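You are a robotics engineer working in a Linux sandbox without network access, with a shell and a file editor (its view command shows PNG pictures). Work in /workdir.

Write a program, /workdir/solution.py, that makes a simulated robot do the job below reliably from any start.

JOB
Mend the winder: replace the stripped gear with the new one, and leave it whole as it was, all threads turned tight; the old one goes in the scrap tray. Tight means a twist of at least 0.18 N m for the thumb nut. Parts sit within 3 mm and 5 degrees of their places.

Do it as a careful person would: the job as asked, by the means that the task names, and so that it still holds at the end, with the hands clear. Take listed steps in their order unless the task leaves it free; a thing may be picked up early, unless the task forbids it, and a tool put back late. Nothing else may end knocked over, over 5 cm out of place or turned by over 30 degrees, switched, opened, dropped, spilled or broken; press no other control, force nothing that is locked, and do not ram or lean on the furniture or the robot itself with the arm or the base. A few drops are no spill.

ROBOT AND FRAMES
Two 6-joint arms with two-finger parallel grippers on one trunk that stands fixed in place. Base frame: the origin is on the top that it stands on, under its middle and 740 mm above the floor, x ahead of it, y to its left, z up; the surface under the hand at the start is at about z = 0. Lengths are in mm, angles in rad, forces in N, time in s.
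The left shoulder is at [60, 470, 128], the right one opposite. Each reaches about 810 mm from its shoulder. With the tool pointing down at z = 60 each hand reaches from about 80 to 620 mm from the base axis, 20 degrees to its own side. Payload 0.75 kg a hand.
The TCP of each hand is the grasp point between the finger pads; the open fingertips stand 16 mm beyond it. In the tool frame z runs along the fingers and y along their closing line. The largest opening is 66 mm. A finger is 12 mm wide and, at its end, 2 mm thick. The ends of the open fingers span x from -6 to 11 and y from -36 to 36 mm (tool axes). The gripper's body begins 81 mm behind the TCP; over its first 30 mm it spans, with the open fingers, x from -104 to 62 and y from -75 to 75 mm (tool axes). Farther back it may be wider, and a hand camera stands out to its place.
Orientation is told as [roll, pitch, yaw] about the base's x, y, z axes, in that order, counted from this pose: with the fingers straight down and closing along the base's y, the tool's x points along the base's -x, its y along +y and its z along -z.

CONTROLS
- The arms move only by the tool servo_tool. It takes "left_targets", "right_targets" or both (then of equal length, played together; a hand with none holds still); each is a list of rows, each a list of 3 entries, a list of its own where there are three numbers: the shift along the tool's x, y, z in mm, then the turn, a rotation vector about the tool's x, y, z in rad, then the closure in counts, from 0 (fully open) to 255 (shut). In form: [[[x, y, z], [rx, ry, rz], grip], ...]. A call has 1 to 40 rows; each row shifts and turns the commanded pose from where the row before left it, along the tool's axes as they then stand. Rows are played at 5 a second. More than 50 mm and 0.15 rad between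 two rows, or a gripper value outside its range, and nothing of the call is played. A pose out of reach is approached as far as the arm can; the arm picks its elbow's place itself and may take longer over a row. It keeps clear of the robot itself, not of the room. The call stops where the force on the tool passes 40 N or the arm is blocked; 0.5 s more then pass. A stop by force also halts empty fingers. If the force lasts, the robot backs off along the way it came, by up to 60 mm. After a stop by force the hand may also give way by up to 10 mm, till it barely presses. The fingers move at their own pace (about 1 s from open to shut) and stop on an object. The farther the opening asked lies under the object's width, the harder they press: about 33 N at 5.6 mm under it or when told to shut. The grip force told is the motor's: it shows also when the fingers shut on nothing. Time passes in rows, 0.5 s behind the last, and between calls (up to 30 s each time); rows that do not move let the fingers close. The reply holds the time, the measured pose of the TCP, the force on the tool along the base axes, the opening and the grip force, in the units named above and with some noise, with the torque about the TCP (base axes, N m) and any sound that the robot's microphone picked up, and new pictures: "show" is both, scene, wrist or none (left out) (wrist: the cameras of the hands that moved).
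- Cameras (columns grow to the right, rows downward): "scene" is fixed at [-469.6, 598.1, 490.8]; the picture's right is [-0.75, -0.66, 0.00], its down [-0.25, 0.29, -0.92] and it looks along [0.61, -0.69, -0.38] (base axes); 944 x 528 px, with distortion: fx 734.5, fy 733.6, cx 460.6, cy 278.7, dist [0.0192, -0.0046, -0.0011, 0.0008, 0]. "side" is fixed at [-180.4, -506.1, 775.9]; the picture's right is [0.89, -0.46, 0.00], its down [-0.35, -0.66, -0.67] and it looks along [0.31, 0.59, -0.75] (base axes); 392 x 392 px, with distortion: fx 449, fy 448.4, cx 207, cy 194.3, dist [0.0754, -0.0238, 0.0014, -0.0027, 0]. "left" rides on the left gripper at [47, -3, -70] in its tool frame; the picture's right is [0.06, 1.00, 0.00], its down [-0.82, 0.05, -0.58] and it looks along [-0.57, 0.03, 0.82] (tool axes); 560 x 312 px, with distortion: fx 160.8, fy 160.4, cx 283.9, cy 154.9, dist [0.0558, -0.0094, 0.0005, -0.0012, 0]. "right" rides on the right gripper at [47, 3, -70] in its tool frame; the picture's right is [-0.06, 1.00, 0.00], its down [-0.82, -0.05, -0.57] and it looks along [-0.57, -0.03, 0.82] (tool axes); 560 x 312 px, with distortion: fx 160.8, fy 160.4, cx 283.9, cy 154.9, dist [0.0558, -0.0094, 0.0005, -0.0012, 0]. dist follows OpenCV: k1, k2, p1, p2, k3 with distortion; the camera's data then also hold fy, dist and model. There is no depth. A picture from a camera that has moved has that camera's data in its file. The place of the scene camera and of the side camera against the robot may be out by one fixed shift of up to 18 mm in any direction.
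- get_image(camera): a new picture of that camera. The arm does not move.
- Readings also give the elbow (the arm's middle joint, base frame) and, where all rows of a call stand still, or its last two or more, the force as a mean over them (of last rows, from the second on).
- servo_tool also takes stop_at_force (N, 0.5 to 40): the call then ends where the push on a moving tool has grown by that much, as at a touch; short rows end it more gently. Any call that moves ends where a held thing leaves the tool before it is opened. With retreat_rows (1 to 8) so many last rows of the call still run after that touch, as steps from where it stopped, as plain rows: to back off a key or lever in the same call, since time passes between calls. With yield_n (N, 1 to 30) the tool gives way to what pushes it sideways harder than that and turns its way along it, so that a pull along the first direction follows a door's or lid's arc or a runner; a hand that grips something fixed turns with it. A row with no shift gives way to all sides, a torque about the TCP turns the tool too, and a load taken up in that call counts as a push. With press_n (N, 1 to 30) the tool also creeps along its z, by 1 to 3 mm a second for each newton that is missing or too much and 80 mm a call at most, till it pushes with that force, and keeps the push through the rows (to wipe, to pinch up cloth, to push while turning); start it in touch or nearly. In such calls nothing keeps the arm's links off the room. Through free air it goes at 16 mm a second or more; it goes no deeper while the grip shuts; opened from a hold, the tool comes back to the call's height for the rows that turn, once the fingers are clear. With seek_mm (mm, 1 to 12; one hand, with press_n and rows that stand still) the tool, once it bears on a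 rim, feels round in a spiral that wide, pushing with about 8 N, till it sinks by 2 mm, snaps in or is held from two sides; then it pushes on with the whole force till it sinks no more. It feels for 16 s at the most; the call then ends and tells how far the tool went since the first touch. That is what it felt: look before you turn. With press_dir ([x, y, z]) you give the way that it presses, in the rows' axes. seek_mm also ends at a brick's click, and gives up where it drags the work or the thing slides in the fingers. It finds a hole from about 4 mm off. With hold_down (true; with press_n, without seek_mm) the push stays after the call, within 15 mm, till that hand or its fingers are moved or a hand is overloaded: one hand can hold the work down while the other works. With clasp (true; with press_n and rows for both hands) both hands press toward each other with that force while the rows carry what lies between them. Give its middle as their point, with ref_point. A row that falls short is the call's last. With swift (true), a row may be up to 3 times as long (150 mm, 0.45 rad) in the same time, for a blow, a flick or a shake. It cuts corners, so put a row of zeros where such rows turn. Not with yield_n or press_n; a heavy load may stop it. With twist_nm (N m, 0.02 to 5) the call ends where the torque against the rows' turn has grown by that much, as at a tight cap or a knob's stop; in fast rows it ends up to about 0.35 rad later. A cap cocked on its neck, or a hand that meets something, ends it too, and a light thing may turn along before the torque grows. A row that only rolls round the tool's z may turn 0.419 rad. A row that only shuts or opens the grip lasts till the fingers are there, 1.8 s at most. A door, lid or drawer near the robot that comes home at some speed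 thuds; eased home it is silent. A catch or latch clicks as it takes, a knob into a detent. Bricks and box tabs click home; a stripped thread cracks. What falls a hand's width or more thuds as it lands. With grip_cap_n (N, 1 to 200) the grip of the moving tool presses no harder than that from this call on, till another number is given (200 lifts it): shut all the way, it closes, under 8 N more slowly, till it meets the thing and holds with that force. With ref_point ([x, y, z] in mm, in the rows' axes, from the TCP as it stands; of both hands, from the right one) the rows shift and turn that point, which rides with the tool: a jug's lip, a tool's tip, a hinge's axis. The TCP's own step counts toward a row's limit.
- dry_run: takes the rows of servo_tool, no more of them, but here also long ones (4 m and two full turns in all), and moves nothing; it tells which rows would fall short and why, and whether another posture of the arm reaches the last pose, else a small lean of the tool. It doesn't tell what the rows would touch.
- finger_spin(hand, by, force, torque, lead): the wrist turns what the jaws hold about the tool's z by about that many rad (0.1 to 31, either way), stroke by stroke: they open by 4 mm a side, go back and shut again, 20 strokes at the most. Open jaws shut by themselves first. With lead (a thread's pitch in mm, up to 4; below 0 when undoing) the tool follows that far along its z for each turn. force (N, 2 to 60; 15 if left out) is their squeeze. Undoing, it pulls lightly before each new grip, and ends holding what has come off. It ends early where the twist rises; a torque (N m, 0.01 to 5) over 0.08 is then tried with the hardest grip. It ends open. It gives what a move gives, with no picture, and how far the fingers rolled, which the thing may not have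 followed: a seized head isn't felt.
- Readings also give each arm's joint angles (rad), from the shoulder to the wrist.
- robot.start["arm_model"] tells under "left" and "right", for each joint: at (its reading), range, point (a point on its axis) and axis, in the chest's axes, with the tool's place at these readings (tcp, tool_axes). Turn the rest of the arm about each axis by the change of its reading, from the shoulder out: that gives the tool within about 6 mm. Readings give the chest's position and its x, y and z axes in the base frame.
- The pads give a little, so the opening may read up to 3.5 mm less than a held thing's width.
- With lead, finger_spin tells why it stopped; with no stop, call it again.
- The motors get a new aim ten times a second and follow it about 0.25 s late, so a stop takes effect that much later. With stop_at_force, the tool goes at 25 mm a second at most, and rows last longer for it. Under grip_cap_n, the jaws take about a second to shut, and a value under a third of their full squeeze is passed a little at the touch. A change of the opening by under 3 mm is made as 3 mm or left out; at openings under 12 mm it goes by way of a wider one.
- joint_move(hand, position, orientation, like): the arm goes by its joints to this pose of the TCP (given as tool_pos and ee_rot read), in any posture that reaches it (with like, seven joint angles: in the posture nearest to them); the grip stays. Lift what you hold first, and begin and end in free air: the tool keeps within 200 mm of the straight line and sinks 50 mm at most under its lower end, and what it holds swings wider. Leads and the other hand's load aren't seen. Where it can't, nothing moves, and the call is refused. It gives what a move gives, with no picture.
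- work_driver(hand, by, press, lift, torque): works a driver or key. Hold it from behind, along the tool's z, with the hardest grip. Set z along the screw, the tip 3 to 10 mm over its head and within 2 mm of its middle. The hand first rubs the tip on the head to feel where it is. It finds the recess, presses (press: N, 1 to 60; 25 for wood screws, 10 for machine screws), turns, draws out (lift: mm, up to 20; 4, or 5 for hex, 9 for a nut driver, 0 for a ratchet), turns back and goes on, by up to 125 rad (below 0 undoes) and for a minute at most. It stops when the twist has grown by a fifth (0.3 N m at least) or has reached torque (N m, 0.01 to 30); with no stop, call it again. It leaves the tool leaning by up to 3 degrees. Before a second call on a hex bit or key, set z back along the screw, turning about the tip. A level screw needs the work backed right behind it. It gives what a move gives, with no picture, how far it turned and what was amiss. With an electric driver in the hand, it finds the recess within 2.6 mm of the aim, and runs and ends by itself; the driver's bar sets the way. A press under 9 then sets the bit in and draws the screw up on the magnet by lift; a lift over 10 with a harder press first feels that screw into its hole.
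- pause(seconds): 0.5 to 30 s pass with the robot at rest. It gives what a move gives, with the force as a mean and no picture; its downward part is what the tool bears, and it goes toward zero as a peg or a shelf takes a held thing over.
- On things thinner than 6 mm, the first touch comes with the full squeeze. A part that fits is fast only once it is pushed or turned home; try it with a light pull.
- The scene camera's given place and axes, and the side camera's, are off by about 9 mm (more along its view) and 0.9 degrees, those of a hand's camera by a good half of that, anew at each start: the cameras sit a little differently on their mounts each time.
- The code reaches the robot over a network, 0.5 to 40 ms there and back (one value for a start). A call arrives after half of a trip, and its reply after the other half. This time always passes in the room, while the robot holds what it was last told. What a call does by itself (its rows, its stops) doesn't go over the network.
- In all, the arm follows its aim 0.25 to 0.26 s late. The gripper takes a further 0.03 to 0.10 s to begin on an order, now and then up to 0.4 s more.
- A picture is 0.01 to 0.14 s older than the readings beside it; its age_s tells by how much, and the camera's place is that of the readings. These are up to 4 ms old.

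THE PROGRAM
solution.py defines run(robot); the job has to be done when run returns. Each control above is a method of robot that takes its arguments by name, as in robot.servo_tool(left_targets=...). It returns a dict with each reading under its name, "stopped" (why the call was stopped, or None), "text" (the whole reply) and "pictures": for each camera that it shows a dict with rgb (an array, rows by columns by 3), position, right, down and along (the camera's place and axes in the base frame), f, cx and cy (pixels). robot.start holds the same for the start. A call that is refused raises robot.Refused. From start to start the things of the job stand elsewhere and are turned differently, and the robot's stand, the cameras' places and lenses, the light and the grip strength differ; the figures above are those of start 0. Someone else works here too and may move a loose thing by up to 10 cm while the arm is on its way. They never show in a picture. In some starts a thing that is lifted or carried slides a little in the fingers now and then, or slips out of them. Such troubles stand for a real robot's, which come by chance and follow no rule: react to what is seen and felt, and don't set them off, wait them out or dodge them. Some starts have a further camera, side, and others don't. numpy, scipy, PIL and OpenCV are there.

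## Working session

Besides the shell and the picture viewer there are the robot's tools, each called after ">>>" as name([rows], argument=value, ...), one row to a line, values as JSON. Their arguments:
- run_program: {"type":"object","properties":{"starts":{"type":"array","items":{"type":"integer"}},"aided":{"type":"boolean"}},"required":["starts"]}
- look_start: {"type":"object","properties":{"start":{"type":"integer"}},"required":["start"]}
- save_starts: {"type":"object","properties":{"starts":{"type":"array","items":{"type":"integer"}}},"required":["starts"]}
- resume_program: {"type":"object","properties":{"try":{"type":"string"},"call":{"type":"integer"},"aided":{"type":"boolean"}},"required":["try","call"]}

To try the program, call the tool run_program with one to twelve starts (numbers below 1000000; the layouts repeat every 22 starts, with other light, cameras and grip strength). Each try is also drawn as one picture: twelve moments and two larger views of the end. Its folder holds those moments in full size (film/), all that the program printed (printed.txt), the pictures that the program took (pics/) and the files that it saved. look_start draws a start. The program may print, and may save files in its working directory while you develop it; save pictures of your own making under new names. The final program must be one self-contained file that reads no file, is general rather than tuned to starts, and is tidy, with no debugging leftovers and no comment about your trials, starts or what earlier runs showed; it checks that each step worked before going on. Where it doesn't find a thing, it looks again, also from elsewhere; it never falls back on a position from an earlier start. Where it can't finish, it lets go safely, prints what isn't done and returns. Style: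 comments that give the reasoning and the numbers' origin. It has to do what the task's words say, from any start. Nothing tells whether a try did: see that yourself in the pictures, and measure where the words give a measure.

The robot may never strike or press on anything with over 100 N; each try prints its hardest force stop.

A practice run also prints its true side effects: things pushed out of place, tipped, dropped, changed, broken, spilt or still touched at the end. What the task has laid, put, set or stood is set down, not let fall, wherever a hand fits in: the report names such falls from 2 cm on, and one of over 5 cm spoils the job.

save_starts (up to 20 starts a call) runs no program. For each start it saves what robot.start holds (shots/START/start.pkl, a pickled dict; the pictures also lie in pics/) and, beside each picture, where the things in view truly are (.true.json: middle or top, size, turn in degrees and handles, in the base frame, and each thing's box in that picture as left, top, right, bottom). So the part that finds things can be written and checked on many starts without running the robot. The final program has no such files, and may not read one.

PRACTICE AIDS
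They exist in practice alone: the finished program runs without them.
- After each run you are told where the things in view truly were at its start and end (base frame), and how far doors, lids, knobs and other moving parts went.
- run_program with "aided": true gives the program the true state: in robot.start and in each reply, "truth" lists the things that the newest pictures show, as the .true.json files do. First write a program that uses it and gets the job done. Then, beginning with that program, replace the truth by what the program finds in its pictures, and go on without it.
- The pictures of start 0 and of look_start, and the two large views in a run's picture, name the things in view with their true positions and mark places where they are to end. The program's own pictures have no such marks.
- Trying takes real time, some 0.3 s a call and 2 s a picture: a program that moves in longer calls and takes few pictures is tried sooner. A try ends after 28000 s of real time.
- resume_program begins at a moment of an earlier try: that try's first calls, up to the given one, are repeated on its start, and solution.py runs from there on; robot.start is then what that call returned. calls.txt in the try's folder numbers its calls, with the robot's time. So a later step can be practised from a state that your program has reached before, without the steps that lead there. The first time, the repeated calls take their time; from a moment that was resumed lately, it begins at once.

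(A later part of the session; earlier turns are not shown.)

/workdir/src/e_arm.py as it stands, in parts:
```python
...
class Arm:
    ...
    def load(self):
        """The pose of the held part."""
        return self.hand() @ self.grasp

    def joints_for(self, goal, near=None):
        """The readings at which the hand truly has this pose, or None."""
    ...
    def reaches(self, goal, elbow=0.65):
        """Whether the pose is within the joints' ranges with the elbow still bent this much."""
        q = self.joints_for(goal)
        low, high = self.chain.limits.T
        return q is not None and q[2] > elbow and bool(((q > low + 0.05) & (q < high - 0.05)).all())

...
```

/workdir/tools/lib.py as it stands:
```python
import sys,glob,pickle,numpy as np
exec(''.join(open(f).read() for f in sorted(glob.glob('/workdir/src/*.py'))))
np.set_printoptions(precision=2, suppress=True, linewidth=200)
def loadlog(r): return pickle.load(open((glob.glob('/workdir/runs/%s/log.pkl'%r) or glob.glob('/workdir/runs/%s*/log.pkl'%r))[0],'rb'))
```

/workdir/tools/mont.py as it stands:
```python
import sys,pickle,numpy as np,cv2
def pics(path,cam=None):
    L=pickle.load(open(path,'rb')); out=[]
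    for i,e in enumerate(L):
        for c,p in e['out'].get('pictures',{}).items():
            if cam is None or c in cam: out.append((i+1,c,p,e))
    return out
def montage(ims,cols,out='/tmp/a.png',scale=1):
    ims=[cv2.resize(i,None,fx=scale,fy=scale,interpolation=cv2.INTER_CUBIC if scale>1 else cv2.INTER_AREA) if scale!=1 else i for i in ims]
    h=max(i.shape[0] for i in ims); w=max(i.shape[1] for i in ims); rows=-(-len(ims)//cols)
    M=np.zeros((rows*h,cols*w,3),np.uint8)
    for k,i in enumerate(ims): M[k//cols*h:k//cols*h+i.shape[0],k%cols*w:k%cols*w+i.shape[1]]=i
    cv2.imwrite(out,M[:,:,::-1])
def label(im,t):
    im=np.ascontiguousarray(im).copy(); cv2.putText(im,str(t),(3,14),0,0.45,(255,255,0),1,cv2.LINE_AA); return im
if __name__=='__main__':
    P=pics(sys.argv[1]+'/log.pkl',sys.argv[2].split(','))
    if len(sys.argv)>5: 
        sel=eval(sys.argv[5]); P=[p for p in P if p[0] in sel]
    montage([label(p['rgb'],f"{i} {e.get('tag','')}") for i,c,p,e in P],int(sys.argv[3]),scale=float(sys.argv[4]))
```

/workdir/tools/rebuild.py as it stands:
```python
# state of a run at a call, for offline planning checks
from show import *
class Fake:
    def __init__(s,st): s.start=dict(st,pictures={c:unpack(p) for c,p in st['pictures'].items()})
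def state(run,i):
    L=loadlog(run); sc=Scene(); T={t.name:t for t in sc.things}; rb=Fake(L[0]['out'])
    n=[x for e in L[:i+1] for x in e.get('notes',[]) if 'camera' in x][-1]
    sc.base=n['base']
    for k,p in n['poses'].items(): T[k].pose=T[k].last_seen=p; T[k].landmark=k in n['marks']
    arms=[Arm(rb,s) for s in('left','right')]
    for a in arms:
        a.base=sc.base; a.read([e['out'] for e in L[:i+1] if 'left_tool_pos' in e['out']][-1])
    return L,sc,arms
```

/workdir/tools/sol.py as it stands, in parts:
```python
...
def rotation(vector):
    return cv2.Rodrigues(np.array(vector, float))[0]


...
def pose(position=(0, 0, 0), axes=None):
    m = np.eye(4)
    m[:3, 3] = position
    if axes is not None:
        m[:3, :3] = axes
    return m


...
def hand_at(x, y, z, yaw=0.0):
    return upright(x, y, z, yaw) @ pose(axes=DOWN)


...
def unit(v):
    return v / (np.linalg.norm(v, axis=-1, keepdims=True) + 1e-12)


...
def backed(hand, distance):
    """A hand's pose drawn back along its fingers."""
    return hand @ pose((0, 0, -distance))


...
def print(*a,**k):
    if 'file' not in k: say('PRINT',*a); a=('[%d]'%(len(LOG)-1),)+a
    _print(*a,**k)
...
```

```bash
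cd /workdir; grep -h "  grasp" runs/02[12]*/trace.txt | awk '{n=$3" "$4; for(i=4;i<7;i++) if($i ~ /^[01]\.[0-9][0-9]$/){m=$i; break}; k=$3; c[k]++; if(m<0.72)a[k]++; if(m<0.6)b[k]++; if(m<0.5)d[k]++} END{for(k in c) print k,c[k],a[k]+0,b[k]+0,d[k]+0}'; grep -E "  grasp [a-z ]+ 0\.[0-5]" runs/02[12]*/trace.txt | cut -c1-220; cat tools/refit.py tools/show.py
```

```text
new 86 0 0 0
thumb 137 3 3 2
stripped 63 2 0 0
crank 113 5 1 0
cover 112 7 0 0
yarn 98 5 0 0
runs/021_start16/trace.txt:[32]   grasp crank 0.59 in hand [ 0.1 -0.1 18.1] lean [1.9 0.1] w 21.7 load [ 0.  60.4 90.3] yaw -3.7 tilt 1.2 | TRUE [  1.  82. 113.] yaw -4 tilt 2 z [89.0, 138.0]
runs/022_start28/trace.txt:[221]   grasp thumb nut 0.44 in hand [ 0.5 -0.  18.3] lean [-1.5  0. ] w 20.7 load [-1.2 -4.5 84.8] yaw -9.0 tilt 0.4 | TRUE [-10.   2.  91.] yaw 108 tilt 17 z [80.0, 102.0]
runs/022_start28/trace.txt:[223]   grasp thumb nut 0.44 in hand [ 0.5 -0.  18.3] lean [-1.5  0. ] w 20.7 load [ 0.8  0.1 87.1] yaw -53.7 tilt 0.2 | TRUE [ 0. 11. 93.] yaw 63 tilt 18 z [82.0, 105.0]
runs/022_start28/trace.txt:[224]   grasp thumb nut 0.56 in hand [-2.9  0.  18.6] lean [14.9  0. ] w 20.7 load [ 0.3  3.7 72.8] yaw -55.6 tilt 16.4 | TRUE [ 0. 11. 79.] yaw 63 tilt 17 z [67.0, 90.0]
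# replay the vision of a logged run with the present code (poses as logged)
from show import *
import time
class A: pass
def arm_of(n,T):
    a=A(); a.width=n['width']; a.hand=lambda:n['hand']; a.held=T.get(n['held']); a.grasp=n['grasp']; a.load=lambda:n['hand']@a.grasp; return a
def scene_at(L,i):
    s,n=shot_of(L,i); sc=Scene(); T={t.name:t for t in sc.things}; sc.base=n['base']
    for k,p in n['poses'].items(): T[k].pose=T[k].last_seen=p; T[k].landmark=k in n['marks']
    return s,n,sc,T,arm_of(n,T)
def brief(m): return 'None' if m is None else '%s yaw %.1f tilt %.1f'%(m[:3,3].round(1),np.degrees(yaw_of(m)),np.degrees(tilt_of(m)))
def true(L,i,name):
    name={'cover':'gear cover'}.get(name,name); o=[x for x in L[0]['out']['truth'] if x['name']=='thumb nut'][0]['centre']
    t=[x for x in L[i]['out'].get('truth',[]) if x['name']==name]
    return t and (np.array(t[0]['centre'])-[o[0],o[1],0],wrap(t[0]['yaw']+90,360),t[0]['tilt'])
if __name__=='__main__':
  for run in sys.argv[2:]:
    L=loadlog(run); name=sys.argv[1]
    for i,e in enumerate(L):
        if not any(x.get('track')==name for x in e.get('notes',[])): continue
        s,n,sc,T,a=scene_at(L,i); t=T[name]; t0=time.time()
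        if a.held is t:
            f=align_thing(s,t,a.load(),carried(SLIDING,inverse(PADS)@a.grasp),[(finger_solids(a.width),a.hand())])
        elif t.pose is not None: f=sc.fit(a,s,t,t.pose)
        else: continue
        print(run[-3:],i,'H' if a.held is t else '-','%.2f/%d'%(f.match,f.count),brief(f.pose),*true(L,i,name),'%.1fs'%(time.time()-t0))
# show.py RUN calls cols scale [crop x0,y0,x1,y1] [raw]: pictures with model outlines
from lib import *
from mont import montage,label
def unpack(p): return dict(p,rgb=cv2.imdecode(p['rgb'],1) if p['rgb'].ndim<3 else p['rgb'])
def shot_of(L,i):
    e=L[i]; n=[x for x in e.get('notes',[]) if 'camera' in x]
    side=n[-1]['side'] if n else list(e['out']['pictures'])[0]
    s=Shot(unpack(e['out']['pictures'][side]))
    if n: s.camera=n[-1]['camera']
    return s,(n[-1] if n else None)
if __name__=='__main__':
    L=loadlog(sys.argv[1]); sc=Scene(); T={t.name:t for t in sc.things}; k=float(sys.argv[4]); ims=[]
    crop=eval(sys.argv[5]) if len(sys.argv)>5 and sys.argv[5]!='-' else (0,0,560,312); raw=len(sys.argv)>6
    for i in eval(sys.argv[2]):
        if not L[i]['out'].get('pictures'): continue
        s,n=shot_of(L,i); im=s.image
        if raw and sys.argv[6]=='g': im=255*(im/255)**.55
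        im=cv2.resize(im.astype(np.uint8),None,fx=k,fy=k,interpolation=cv2.INTER_CUBIC)
        def draw(bodies,col):
            p,t,w=outline(s,bodies,[(finger_solids(n['width']),n['hand'])])
            for u in s.pixels(p): cv2.circle(im,(int((u[0]+.5)*k),int((u[1]+.5)*k)),1 if k>1.4 else 0,col,-1)
        if n and not (raw and sys.argv[6]=='raw'):
            tr={x['track']:x for x in L[i]['notes'] if 'track' in x}
            draw([(T[m].solids,p) for m,p in n['poses'].items() if p is not None and m not in tr],(0,255,0))
            for m,x in tr.items(): draw([(T[m].solids,x['pose'])],(255,0,255) if x['ok'] else (255,0,0))
        ims.append(label(im[int(crop[1]*k):int(crop[3]*k),int(crop[0]*k):int(crop[2]*k)],i))
    montage(ims,int(sys.argv[3]))
```

```bash
cd /workdir/tools; python3 - <<'E'
from rebuild import *
R=np.load('/tmp/band.npy'); q=R[:,23:29]; print('q range',q.min(0),q.max(0))
L,sc,arms=state('022_start10',20); a=arms[0]; a.base=np.eye(4); sh=a.chain.shoulder
np.set_printoptions(precision=1,suppress=True,linewidth=200)
for d in (220,280,340,400,460,520):
    u=unit(np.array([.5,-.85,0])); p=sh*[1,1,0]+d*u+[0,0,15]; h0=np.arctan2(u[1],u[0])
    for pit in (45,60):
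        s=''
        for k in range(0,181,30):
            best=None
            for flip in (0,1):
                h=hand_at(*p,h0+np.radians(k)+np.pi*flip)@pose(axes=rotation((0,np.radians(pit)*(1-2*flip),0)))
                qq=a.joints_for(h)
                if a.reaches(h) and a.reaches(backed(h,55),.5): best=qq
            s+=' | %3d: %s'%(k,'   --     ' if best is None else '%4.1f %4.1f '%(best[3],best[4]))
        print(d,pit,s)
h=hand_at(0,0,0)@pose(axes=rotation((0,.7,0))); print(h[:3,2], (h@a.mount)[:3,3], (h@a.mount)[:3,2])
E
cd ..; grep -h "  grasp thumb" runs/02[12]*/trace.txt | sed 's/.*nut//; s/load.*//' | tr -d '[]' | awk '{print $1,$4,$5,$6,$8}' | sort -k2 -n | awk 'NR%6==1'
```

```text
q range [-0.22 -1.12  0.54 -0.49  0.47 -2.82] [2.12 0.89 2.7  0.47 2.18 2.79]
220 45  |   0:  0.0  1.5  |  30:  0.2  1.4  |  60:  0.5  1.3  |  90:  0.7  1.1  | 120:  1.0  0.9  | 150:  1.6  0.7  | 180:    --     
220 60  |   0:  0.0  1.7  |  30:  0.3  1.7  |  60:  0.5  1.5  |  90:  0.8  1.3  | 120:  1.1  1.1  | 150:  1.7  1.0  | 180:    --     
280 45  |   0:  0.0  1.6  |  30:  0.2  1.6  |  60:  0.5  1.4  |  90:  0.8  1.2  | 120:  1.1  0.9  | 150:  1.7  0.6  | 180:  0.0 -0.4 
280 60  |   0:  0.0  1.9  |  30:  0.3  1.8  |  60:  0.6  1.6  |  90:  0.9  1.4  | 120:  1.3  1.1  | 150:  2.0  1.0  | 180:    --     
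340 45  |   0:  0.0  1.8  |  30:  0.3  1.7  |  60:  0.5  1.5  |  90:  0.8  1.2  | 120:  1.1  0.9  | 150:  1.7  0.6  | 180:  0.0 -0.3 
340 60  |   0:    --      |  30:  0.3  1.9  |  60:  0.6  1.7  |  90:  0.9  1.4  | 120:  1.3  1.1  | 150:  2.0  0.9  | 180:  0.0 -0.9 
400 45  |   0:    --      |  30:  0.3  1.8  |  60:  0.5  1.6  |  90:  0.8  1.3  | 120:  1.1  0.9  | 150:  1.7  0.5  | 180:  0.0 -0.3 
400 60  |   0:    --      |  30:    --      |  60:  0.7  1.8  |  90:  0.9  1.4  | 120:  1.3  1.1  | 150:  2.0  0.8  | 180:  0.0 -0.7 
460 45  |   0:    --      |  30:    --      |  60:  0.6  1.7  |  90:  0.8  1.3  | 120:  1.0  0.9  | 150:  1.5  0.5  | 180:  0.0 -0.2 
460 60  |   0:    --      |  30:    --      |  60:    --      |  90:  0.9  1.5  | 120:  1.3  1.1  | 150:  2.0  0.8  | 180:  0.0 -0.6 
520 45  |   0:    --      |  30:    --      |  60:    --      |  90:  0.8  1.4  | 120:  1.0  1.0  | 150:  1.3  0.5  | 180:  0.0 -0.0 
520 60  |   0:    --      |  30:    --      |  60:    --      |  90:  1.0  1.6  | 120:  1.3  1.1  | 150:  1.9  0.7  | 180:  0.0 -0.5 
[-0.6  0.  -0.8] [ 8.2 -4.8 87. ] [-0.1  0.  -1. ]
0.56 -2.9 0. 18.6 14.9
0.90 -1.1 -0.2 20.2 -3.6
0.93 -0.7 0. 18.3 0.5
0.95 -0.5 -0.1 18.9 -2.2
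0.90 -0.4 0.2 19.1 0.4
0.91 -0.3 -0.1 19.4 2.
0.92 -0.2 0.2 19. -1.9
0.90 -0.1 0. 17.4 0.8
1.00 -0.1 0. 18.8 -2.8
0.92 0.1 0.2 19.7 -2.1
0.98 0.1 0.2 19.7 -1.8
0.95 0.2 0. 17.6 -1.8
0.91 0.3 0.1 17.6 -1.7
0.97 0.3 0.1 18.8 0.4
0.93 0.4 0.1 17.4 -1.9
0.44 0.5 -0. 18.3 -1.5
0.96 0.5 0.1 18.6 -0.8
0.89 0.6 0. 19.1 -2.7
0.99 0.6 0. 19.3 -2.5
0.98 0.7 0. 19.7 -5.8
0.85 1. -0. 22.5 -3.6
0.96 1.1 -0. 17.2 -2.6
0.95 1.2 -0.1 19.1 -2.8
```

```bash
cd /workdir; awk '/===== screwing/{f=1} f' runs/022_start15/trace.txt | grep -E "dip|touch|roll|PRINT|seek|grasp|track|find" | cut -c1-200 | head -70; echo; for r in runs/022_start{1,4,10,17,18,20,25,29}; do awk '/===== screwing/{f=1} f' $r/trace.txt | grep -E "dip|touch|roll" | head -3 | cut -c1-140; done
```

```text
[184]   track thumb nut True 0.98/76 [-81.2 168.5  -1. ] yaw -144.1 tilt 0.9 | TRUE [-81. 168.   6.] yaw -63 tilt 0 z [0.0, 12.0]
[185]   track thumb nut True 0.95/76 [-81.6 169.   -0.9] yaw -144.1 tilt 1.5 | TRUE [-81. 168.   6.] yaw -63 tilt 0 z [0.0, 12.0]
[187]   track thumb nut True 0.95/76 [-81.3 169.1  -0.8] yaw -144.1 tilt 1.7 | TRUE [-81. 168.   6.] yaw -63 tilt 0 z [0.0, 12.0]
[189]   grasp thumb nut 0.98 in hand [ 0.1  0.1 18.1] lean [-1.  -0.1] w 25.9 load [-80.7 169.3  15.7] yaw -143.9 tilt 2.4 | TRUE [-80. 169.  23.] yaw -62 tilt 0 z [17.0, 29.0]
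[190]   grasp thumb nut 0.94 in hand [ 0.3  0.1 17.7] lean [-1.6 -0.1] w 25.9 load [-0.8  0.6 83.6] yaw -50.0 tilt 0.5 | TRUE [ 0.  0. 90.] yaw 31 tilt 3 z [83.0, 97.0]
[191]   grasp thumb nut 0.93 in hand [ 0.2  0.  18. ] lean [-1.5 -0. ] w 25.9 load [ 0.2  0.3 70.6] yaw -49.6 tilt 0.4 | TRUE [ 1. -1. 77.] yaw 32 tilt 3 z [71.0, 84.0]
[193] dip 5.7 hand [ 0.2 -0.4 84.4] yaw 1.74 w 22.4 F [-4.5  6.5  4.9] Tz -0.05 load [-0.  -0.1 66.4]
[196] touch 8.4 hand [ 0.7 -2.7 83.8] yaw 1.74 w 21.1 F [ 0.4 -2.5 16.7] Tz 0.01 load [ 0.6 -2.5 65.8]
[197] PRINT While screwing the thumb nut tight: the thumb nut slipped out of the fingers.
[201]   find thumb nut [('0.94', [95.0, 24.0, 0.0], 0)]
[201]   track thumb nut True 0.98/56 [95.  24.4 -0.5] yaw 0.1 tilt 0.1 
[202]   track thumb nut True 0.92/76 [94.5 24.1 -1.1] yaw 0.1 tilt 0.4 
[203]   track thumb nut True 0.94/76 [94.6 24.1 -1. ] yaw 0.1 tilt 0.8 
[204]   track thumb nut True 0.90/76 [94.4 23.8 -1. ] yaw 0.1 tilt 0.8 
[209]   grasp thumb nut 0.92 in hand [ 0.4  0.1 18.6] lean [-0.6 -0.1] w 25.6 load [96.4 22.8 13.1] yaw 0.0 tilt 1.6 | TRUE [96. 23. 20.] yaw 160 tilt 180 z [14.0, 26.0]
[211]   grasp thumb nut 0.93 in hand [ 0.6  0.  18.3] lean [-1.7  0. ] w 25.6 load [ 0.2 -0.1 88.3] yaw -125.3 tilt 1.1 | TRUE [ 1. -1. 95.] yaw 38 tilt 178 z [88.0, 101.0]
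[212]   grasp thumb nut 0.94 in hand [ 0.8  0.1 18.2] lean [-2.2  0.1] w 25.6 load [-0.6 -0.2 74.9] yaw -125.2 tilt 0.9 | TRUE [ 0. -1. 81.] yaw 38 tilt 178 z [75.0, 88.0]
[216] dip 7.0 hand [ 0.5  0.  84.7] yaw 1.75 w 25.3 F [-5.8  7.4  0.2] Tz -0.01 load [ 0.4 -0.1 66.5]
[218] touch 8.5 hand [ 0.6 -0.1 84.4] yaw 1.75 w 25.3 F [-3.8  3.3 12.1] Tz 0.01 load [ 0.5 -0.3 66.2]
[219] roll -5.51 True hand [-0.  -0.4 77.4] yaw 2.53 w 25.0 F [-2.7  1.7  4.1] Tz 0.00 load [ 0.3 -0.1 59.2]
[220] PRINT While screwing the thumb nut tight: the thumb nut has not caught the thread.
[222]   grasp thumb nut 0.95 in hand [-0.4  0.  17.8] lean [3.6 0. ] w 25.0 load [-0.5 -0.3 84.6] yaw -80.0 tilt 5.3 | TRUE [ 1. -1. 91.] yaw 89 tilt 174 z [83.0, 99.0]
[224]   grasp thumb nut 1.00 in hand [-0.4  0.1 18.3] lean [1.3 0.1] w 25.0 load [ 0.5 -2.  84.9] yaw -125.1 tilt 2.6 | TRUE [ 1. -3. 92.] yaw 44 tilt 179 z [86.0, 98.0]
[225]   grasp thumb nut 0.96 in hand [-0.5  0.  18.3] lean [2.  0.1] w 25.0 load [ 0.8 -2.6 71.5] yaw -125.0 tilt 0.4 | TRUE [ 1. -4. 78.] yaw 44 tilt 177 z [71.0, 85.0]
[231] dip 7.3 hand [ 0.4 -0.  84.5] yaw 1.75 w 25.0 F [-1.3  3.8  4.5] Tz 0.00 load [ 0.6 -0.  66.1]
[232] touch 8.1 hand [ 0.4 -0.  84.5] yaw 1.75 w 25.0 F [ 1.1  1.  12. ] Tz 0.01 load [ 0.6 -0.  66.1]
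[233] roll -5.50 True hand [-1.7 -3.4 84.7] yaw 2.54 w 24.6 F [-3.6  2.   8.3] Tz 0.07 load [-1.9 -3.8 66.4]
[234] PRINT While screwing the thumb nut tight: the thumb nut has not caught the thread.
[236]   grasp thumb nut 0.97 in hand [-0.3  0.  17.9] lean [1.3 0.1] w 24.6 load [-0.8 -4.  85.3] yaw -79.5 tilt 0.9 | TRUE [ 0. -4. 92.] yaw 91 tilt 178 z [86.0, 99.0]
[238]   grasp thumb nut 0.90 in hand [-0.1  0.  17.4] lean [0.8 0.1] w 24.6 load [-1.1  1.1 86.4] yaw -125.3 tilt 0.5 | TRUE [-1.  1. 93.] yaw 45 tilt 178 z [86.0, 99.0]
[239]   grasp thumb nut 0.94 in hand [-0.1  0.  17.6] lean [0.6 0.1] w 24.6 load [-0.1  0.4 73.1] yaw -125.3 tilt 0.5 | TRUE [ 0.  0. 80.] yaw 45 tilt 178 z [73.0, 86.0]
[241] dip 7.2 hand [ 0.5  0.  84.4] yaw 1.75 w 24.6 F [-1.1  1.6  3. ] Tz 0.02 load [ 0.4 -0.1 66.8]
[242] touch 8.8 hand [ 0.4  0.1 83.7] yaw 1.75 w 24.6 F [ 0.4 -1.4 11.3] Tz -0.03 load [ 0.2  0.  66.1]
[243] roll -5.49 True hand [ 0.2  0.1 79.5] yaw 2.55 w 24.6 F [ 2.5 -3.4  4. ] Tz -0.01 load [-0.1  0.1 61.9]
[244] PRINT While screwing the thumb nut tight: the thumb nut has not caught the thread.
[246]   grasp thumb nut 0.92 in hand [-0.4  0.  17.9] lean [1.8 0.1] w 24.6 load [-0.4  0.3 82.8] yaw -79.4 tilt 1.4 | TRUE [ 0.  0. 90.] yaw 91 tilt 177 z [83.0, 97.0]
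[248]   grasp thumb nut 0.90 in hand [-0.2  0.  17.7] lean [0.6 0.1] w 24.6 load [-1.6  0.6 87.2] yaw -124.9 tilt 0.8 | TRUE [-1.  0. 94.] yaw 45 tilt 178 z [87.0, 100.0]
[249]   grasp thumb nut 0.95 in hand [-0.   0.  17.6] lean [0.1 0.1] w 24.6 load [-0.2 -0.  73.7] yaw -124.9 tilt 0.6 | TRUE [ 0. -1. 80.] yaw 45 tilt 177 z [73.0, 87.0]
[254] dip 6.5 hand [-0.3  0.7 83.1] yaw 1.75 w 24.6 F [-4.6  7.9 -0.5] Tz 0.01 load [-0.4  0.9 65.5]
[257] touch 7.5 hand [ 0.2  0.2 78.3] yaw 1.75 w 24.6 F [0.2 0.6 9.4] Tz 0.02 load [ 0.1  0.4 60.7]
[258] roll -5.50 True hand [-0.5 -0.3 75.2] yaw 2.53 w 24.6 F [-0.7  2.1  6.1] Tz 0.09 load [-0.6 -0.1 57.6]
[259] PRINT While screwing the thumb nut tight: the thumb nut has not caught the thread.
[261]   grasp thumb nut 0.92 in hand [ 0.2  0.  17.5] lean [-3.1  0.1] w 24.6 load [ 1.5  0.1 83.9] yaw -80.4 tilt 3.3 | TRUE [ 2.  0. 91.] yaw 90 tilt 179 z [85.0, 97.0]
[263]   grasp thumb nut 0.98 in hand [ 0.7  0.  19.7] lean [-5.8  0.1] w 24.6 load [ 0.5 -0.5 83.4] yaw -124.8 tilt 2.6 | TRUE [ 1. -1. 90.] yaw 46 tilt 179 z [84.0, 97.0]
[264]   grasp thumb nut 0.94 in hand [ 0.7  0.  19.8] lean [-5.5  0.2] w 24.6 load [ 0.  -0.3 71.4] yaw -124.9 tilt 0.3 | TRUE [ 0. -1. 78.] yaw 46 tilt 179 z [72.0, 85.0]
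[265] dip 6.4 hand [ 0.1 -0.8 85.4] yaw 1.74 w 24.6 F [-5.   9.3  5.1] Tz 0.04 load [-0.2  0.5 65.7]
[269] touch 7.7 hand [ 0.4 -0.7 77.5] yaw 1.74 w 24.6 F [ 0.5 -0.7 12.8] Tz 0.02 load [ 0.1  0.7 57.8]
[270] roll -5.53 True hand [-0.  -0.8 77.3] yaw 2.51 w 25.0 F [-5.1  7.7  9.6] Tz 0.10 load [ 0.   1.  57.6]
[271] PRINT While screwing the thumb nut tight: the thumb nut has not caught the thread.
[273]   grasp thumb nut 0.93 in hand [ 0.   0.1 18.7] lean [-0.8  0.1] w 25.0 load [ 1.2 -0.1 84.8] yaw -82.1 tilt 4.7 | TRUE [ 2. -1. 92.] yaw 89 tilt 173 z [84.0, 100.0]
[275]   grasp thumb nut 0.96 in hand [ 1.   0.  20.5] lean [-5.   0.1] w 24.6 load [-0.3 -2.  83.9] yaw -124.2 tilt 4.3 | TRUE [ 0. -2. 90.] yaw 46 tilt 178 z [84.0, 97.0]
[276]   grasp thumb nut 0.96 in hand [ 0.8  0.  20.8] lean [-4.8  0.1] w 24.6 load [-0.3 -0.8 71.7] yaw -124.2 tilt 0.4 | TRUE [ 0. -2. 79.] yaw 46 tilt 178 z [72.0, 86.0]
[282] dip 7.8 hand [ 0.4 -1.5 86.9] yaw 1.74 w 24.6 F [-3.7  6.1  1.8] Tz 0.03 load [ 0.3 -0.4 66.1]
[284] touch 8.1 hand [ 0.5 -1.2 86.5] yaw 1.74 w 24.6 F [-2.1  3.8 11.7] Tz 0.07 load [ 0.4 -0.1 65.7]
[285] roll -5.53 True hand [-0.3 -0.8 80.5] yaw 2.50 w 24.6 F [0.7 0.  3.6] Tz 0.10 load [-0.1  0.8 59.7]
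[286] PRINT While screwing the thumb nut tight: the thumb nut has not caught the thread.
[288]   grasp thumb nut 0.97 in hand [ 0.7  0.  21. ] lean [-4.9  0.2] w 24.6 load [ 1.4  0.3 84.6] yaw -81.7 tilt 0.1 | TRUE [ 2. -1. 92.] yaw 89 tilt 178 z [85.0, 98.0]
[290]   grasp thumb nut 0.98 in hand [ 1.7  0.  24.2] lean [-10.    0.1] w 24.6 load [-81.3 169.7  16.7] yaw 126.2 tilt 4.9 | TRUE [-81. 169.  23.] yaw -63 tilt 176 z [16.0, 30.0]
[294] touch 20.0 hand [-83.6 169.7  23.4] yaw -0.17 w 24.6 F [-1.9  1.7 16.7] Tz 0.06 load [-80.9 169.3  -0.7]
[297]   track thumb nut True 0.95/76 [-80.8 170.   -1.2] yaw 126.0 tilt 0.1 | TRUE [-81. 170.   6.] yaw -64 tilt 180 z [0.0, 12.0]
[298] PRINT Stopped, as it went wrong too often. Not done: screwing the thumb nut tight; fitting the crank; fitting the yarn cone; taking the hands away.
[298] cpu {'align': 4.9, 'find_mount': 0.8, '__init__': 0.8, 'sync': 0.0, 'choose_route': 9.6, 'move': 3.1, 'find': 1.8, 'fix': 5.8, 'align_thing': 1.4, 'fit': 0.9, 'locate': 1.8, 'choose_viewpoint': 

[231] dip 6.4 hand [ 0.2 -0.6 84.8] yaw 1.65 w 25.0 F [-2.9  4.   3.8] Tz -0.01 load [-0.2  0.4 65.1]
[233] touch 7.1 hand [ 0.3 -0.6 84.7] yaw 1.65 w 24.8 F [-3.   5.7 12. ] Tz 0.02 load [-0.1  0.4 65. ]
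[234] roll -5.51 True hand [ 0.1 -0.1 81.6] yaw 2.43 w 25.0 F [-1.8  3.5  8.7] Tz 0.04 load [-0.1  0.9 61.9]
[215] dip 7.0 hand [-0.3  0.2 84.1] yaw 1.69 w 24.8 F [-1.2  3.7  5. ] Tz 0.00 load [-0.6  0.3 65.4]
[216] touch 7.4 hand [-0.3  0.2 84.1] yaw 1.69 w 24.8 F [ 0.7  1.  14.1] Tz 0.03 load [-0.6  0.3 65.4]
[217] roll -5.51 True hand [-0.7  0.  81.9] yaw 2.48 w 24.8 F [0.1 1.7 6.3] Tz 0.11 load [-0.6  0.4 63.2]
[194] dip 6.2 hand [-0.1 -1.3 84.9] yaw 1.59 w 25.5 F [-3.1  7.5  4.2] Tz -0.03 load [-0.1 -0.7 65.6]
[196] touch 7.6 hand [-0.2 -1.4 84.9] yaw 1.58 w 25.5 F [-0.9  2.2 15.7] Tz -0.05 load [-0.2 -0.8 65.6]
[197] roll -5.52 True hand [ 0.6 -1.6 81.8] yaw 2.36 w 25.1 F [-4.8 10.4  3.8] Tz 0.05 load [ 0.7 -1.1 62.5]
[193] dip 6.2 hand [ 0.1 -0.8 83.4] yaw 1.68 w 25.9 F [-4.5  8.6  2.5] Tz -0.02 load [-0.  -0.4 65.8]
[195] touch 7.8 hand [ 0.1 -0.8 83.3] yaw 1.68 w 25.9 F [-2.   5.6 15.9] Tz -0.06 load [-0.  -0.4 65.7]
[196] roll -5.52 True hand [-0.1 -0.6 80.6] yaw 2.46 w 25.9 F [-5.3 10.1  9.4] Tz -0.02 load [ 0.  -0.1 63. ]
[208] dip 7.0 hand [ 0.2 -1.  84.5] yaw 1.61 w 24.8 F [ 0.6 -0.9  5.1] Tz 0.03 load [ 0.2 -0.7 65.4]
[209] touch 7.4 hand [ 0.2 -1.  84.5] yaw 1.61 w 24.8 F [ 4.3 -9.3 15.3] Tz 0.06 load [ 0.2 -0.7 65.4]
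[210] roll -5.51 True hand [ 0.8 -0.6 82. ] yaw 2.39 w 24.8 F [-1.1  3.1  1.3] Tz 0.06 load [ 1.  -0.  62.9]
[189] dip 7.0 hand [-0.   0.1 84. ] yaw 1.80 w 25.9 F [-2.7  4.5  5.9] Tz 0.01 load [-0.1 -0.2 65.3]
[190] touch 7.3 hand [-0.   0.1 84. ] yaw 1.80 w 25.9 F [-1.7  4.4 14.2] Tz 0.01 load [-0.1 -0.2 65.3]
[191] roll -5.50 True hand [-0.6  0.1 82.6] yaw 2.60 w 25.9 F [-3.4  4.2  7.6] Tz 0.00 load [-0.4 -0.1 63.9]
[213] dip 5.2 hand [ 0.4 -2.1 84.7] yaw 1.63 w 24.8 F [-3.8  7.   5.4] Tz -0.02 load [ 0.3 -0.7 65.8]
[215] touch 7.8 hand [ 0.4 -2.1 84.6] yaw 1.63 w 24.8 F [-1.1  2.4 14.6] Tz 0.02 load [ 0.3 -0.7 65.7]
[216] roll -5.51 True hand [ 0.8 -1.3 81.6] yaw 2.41 w 25.0 F [-2.4  6.8  6. ] Tz 0.02 load [ 0.4  0.1 62.8]
[209] dip 7.4 hand [-0.  -1.4 84.9] yaw 1.92 w 24.9 F [-6.2  7.2  1.9] Tz 0.00 load [-0.4 -0.4 65.8]
[211] touch 7.8 hand [ 0.1 -1.3 84.9] yaw 1.92 w 24.9 F [-2.7  3.4 16.1] Tz 0.04 load [-0.3 -0.3 65.8]
[212] roll -5.52 True hand [ 0.2 -1.1 81.6] yaw 2.70 w 24.9 F [-4.3  4.8 10.8] Tz 0.01 load [-0.3 -0.2 62.5]
```

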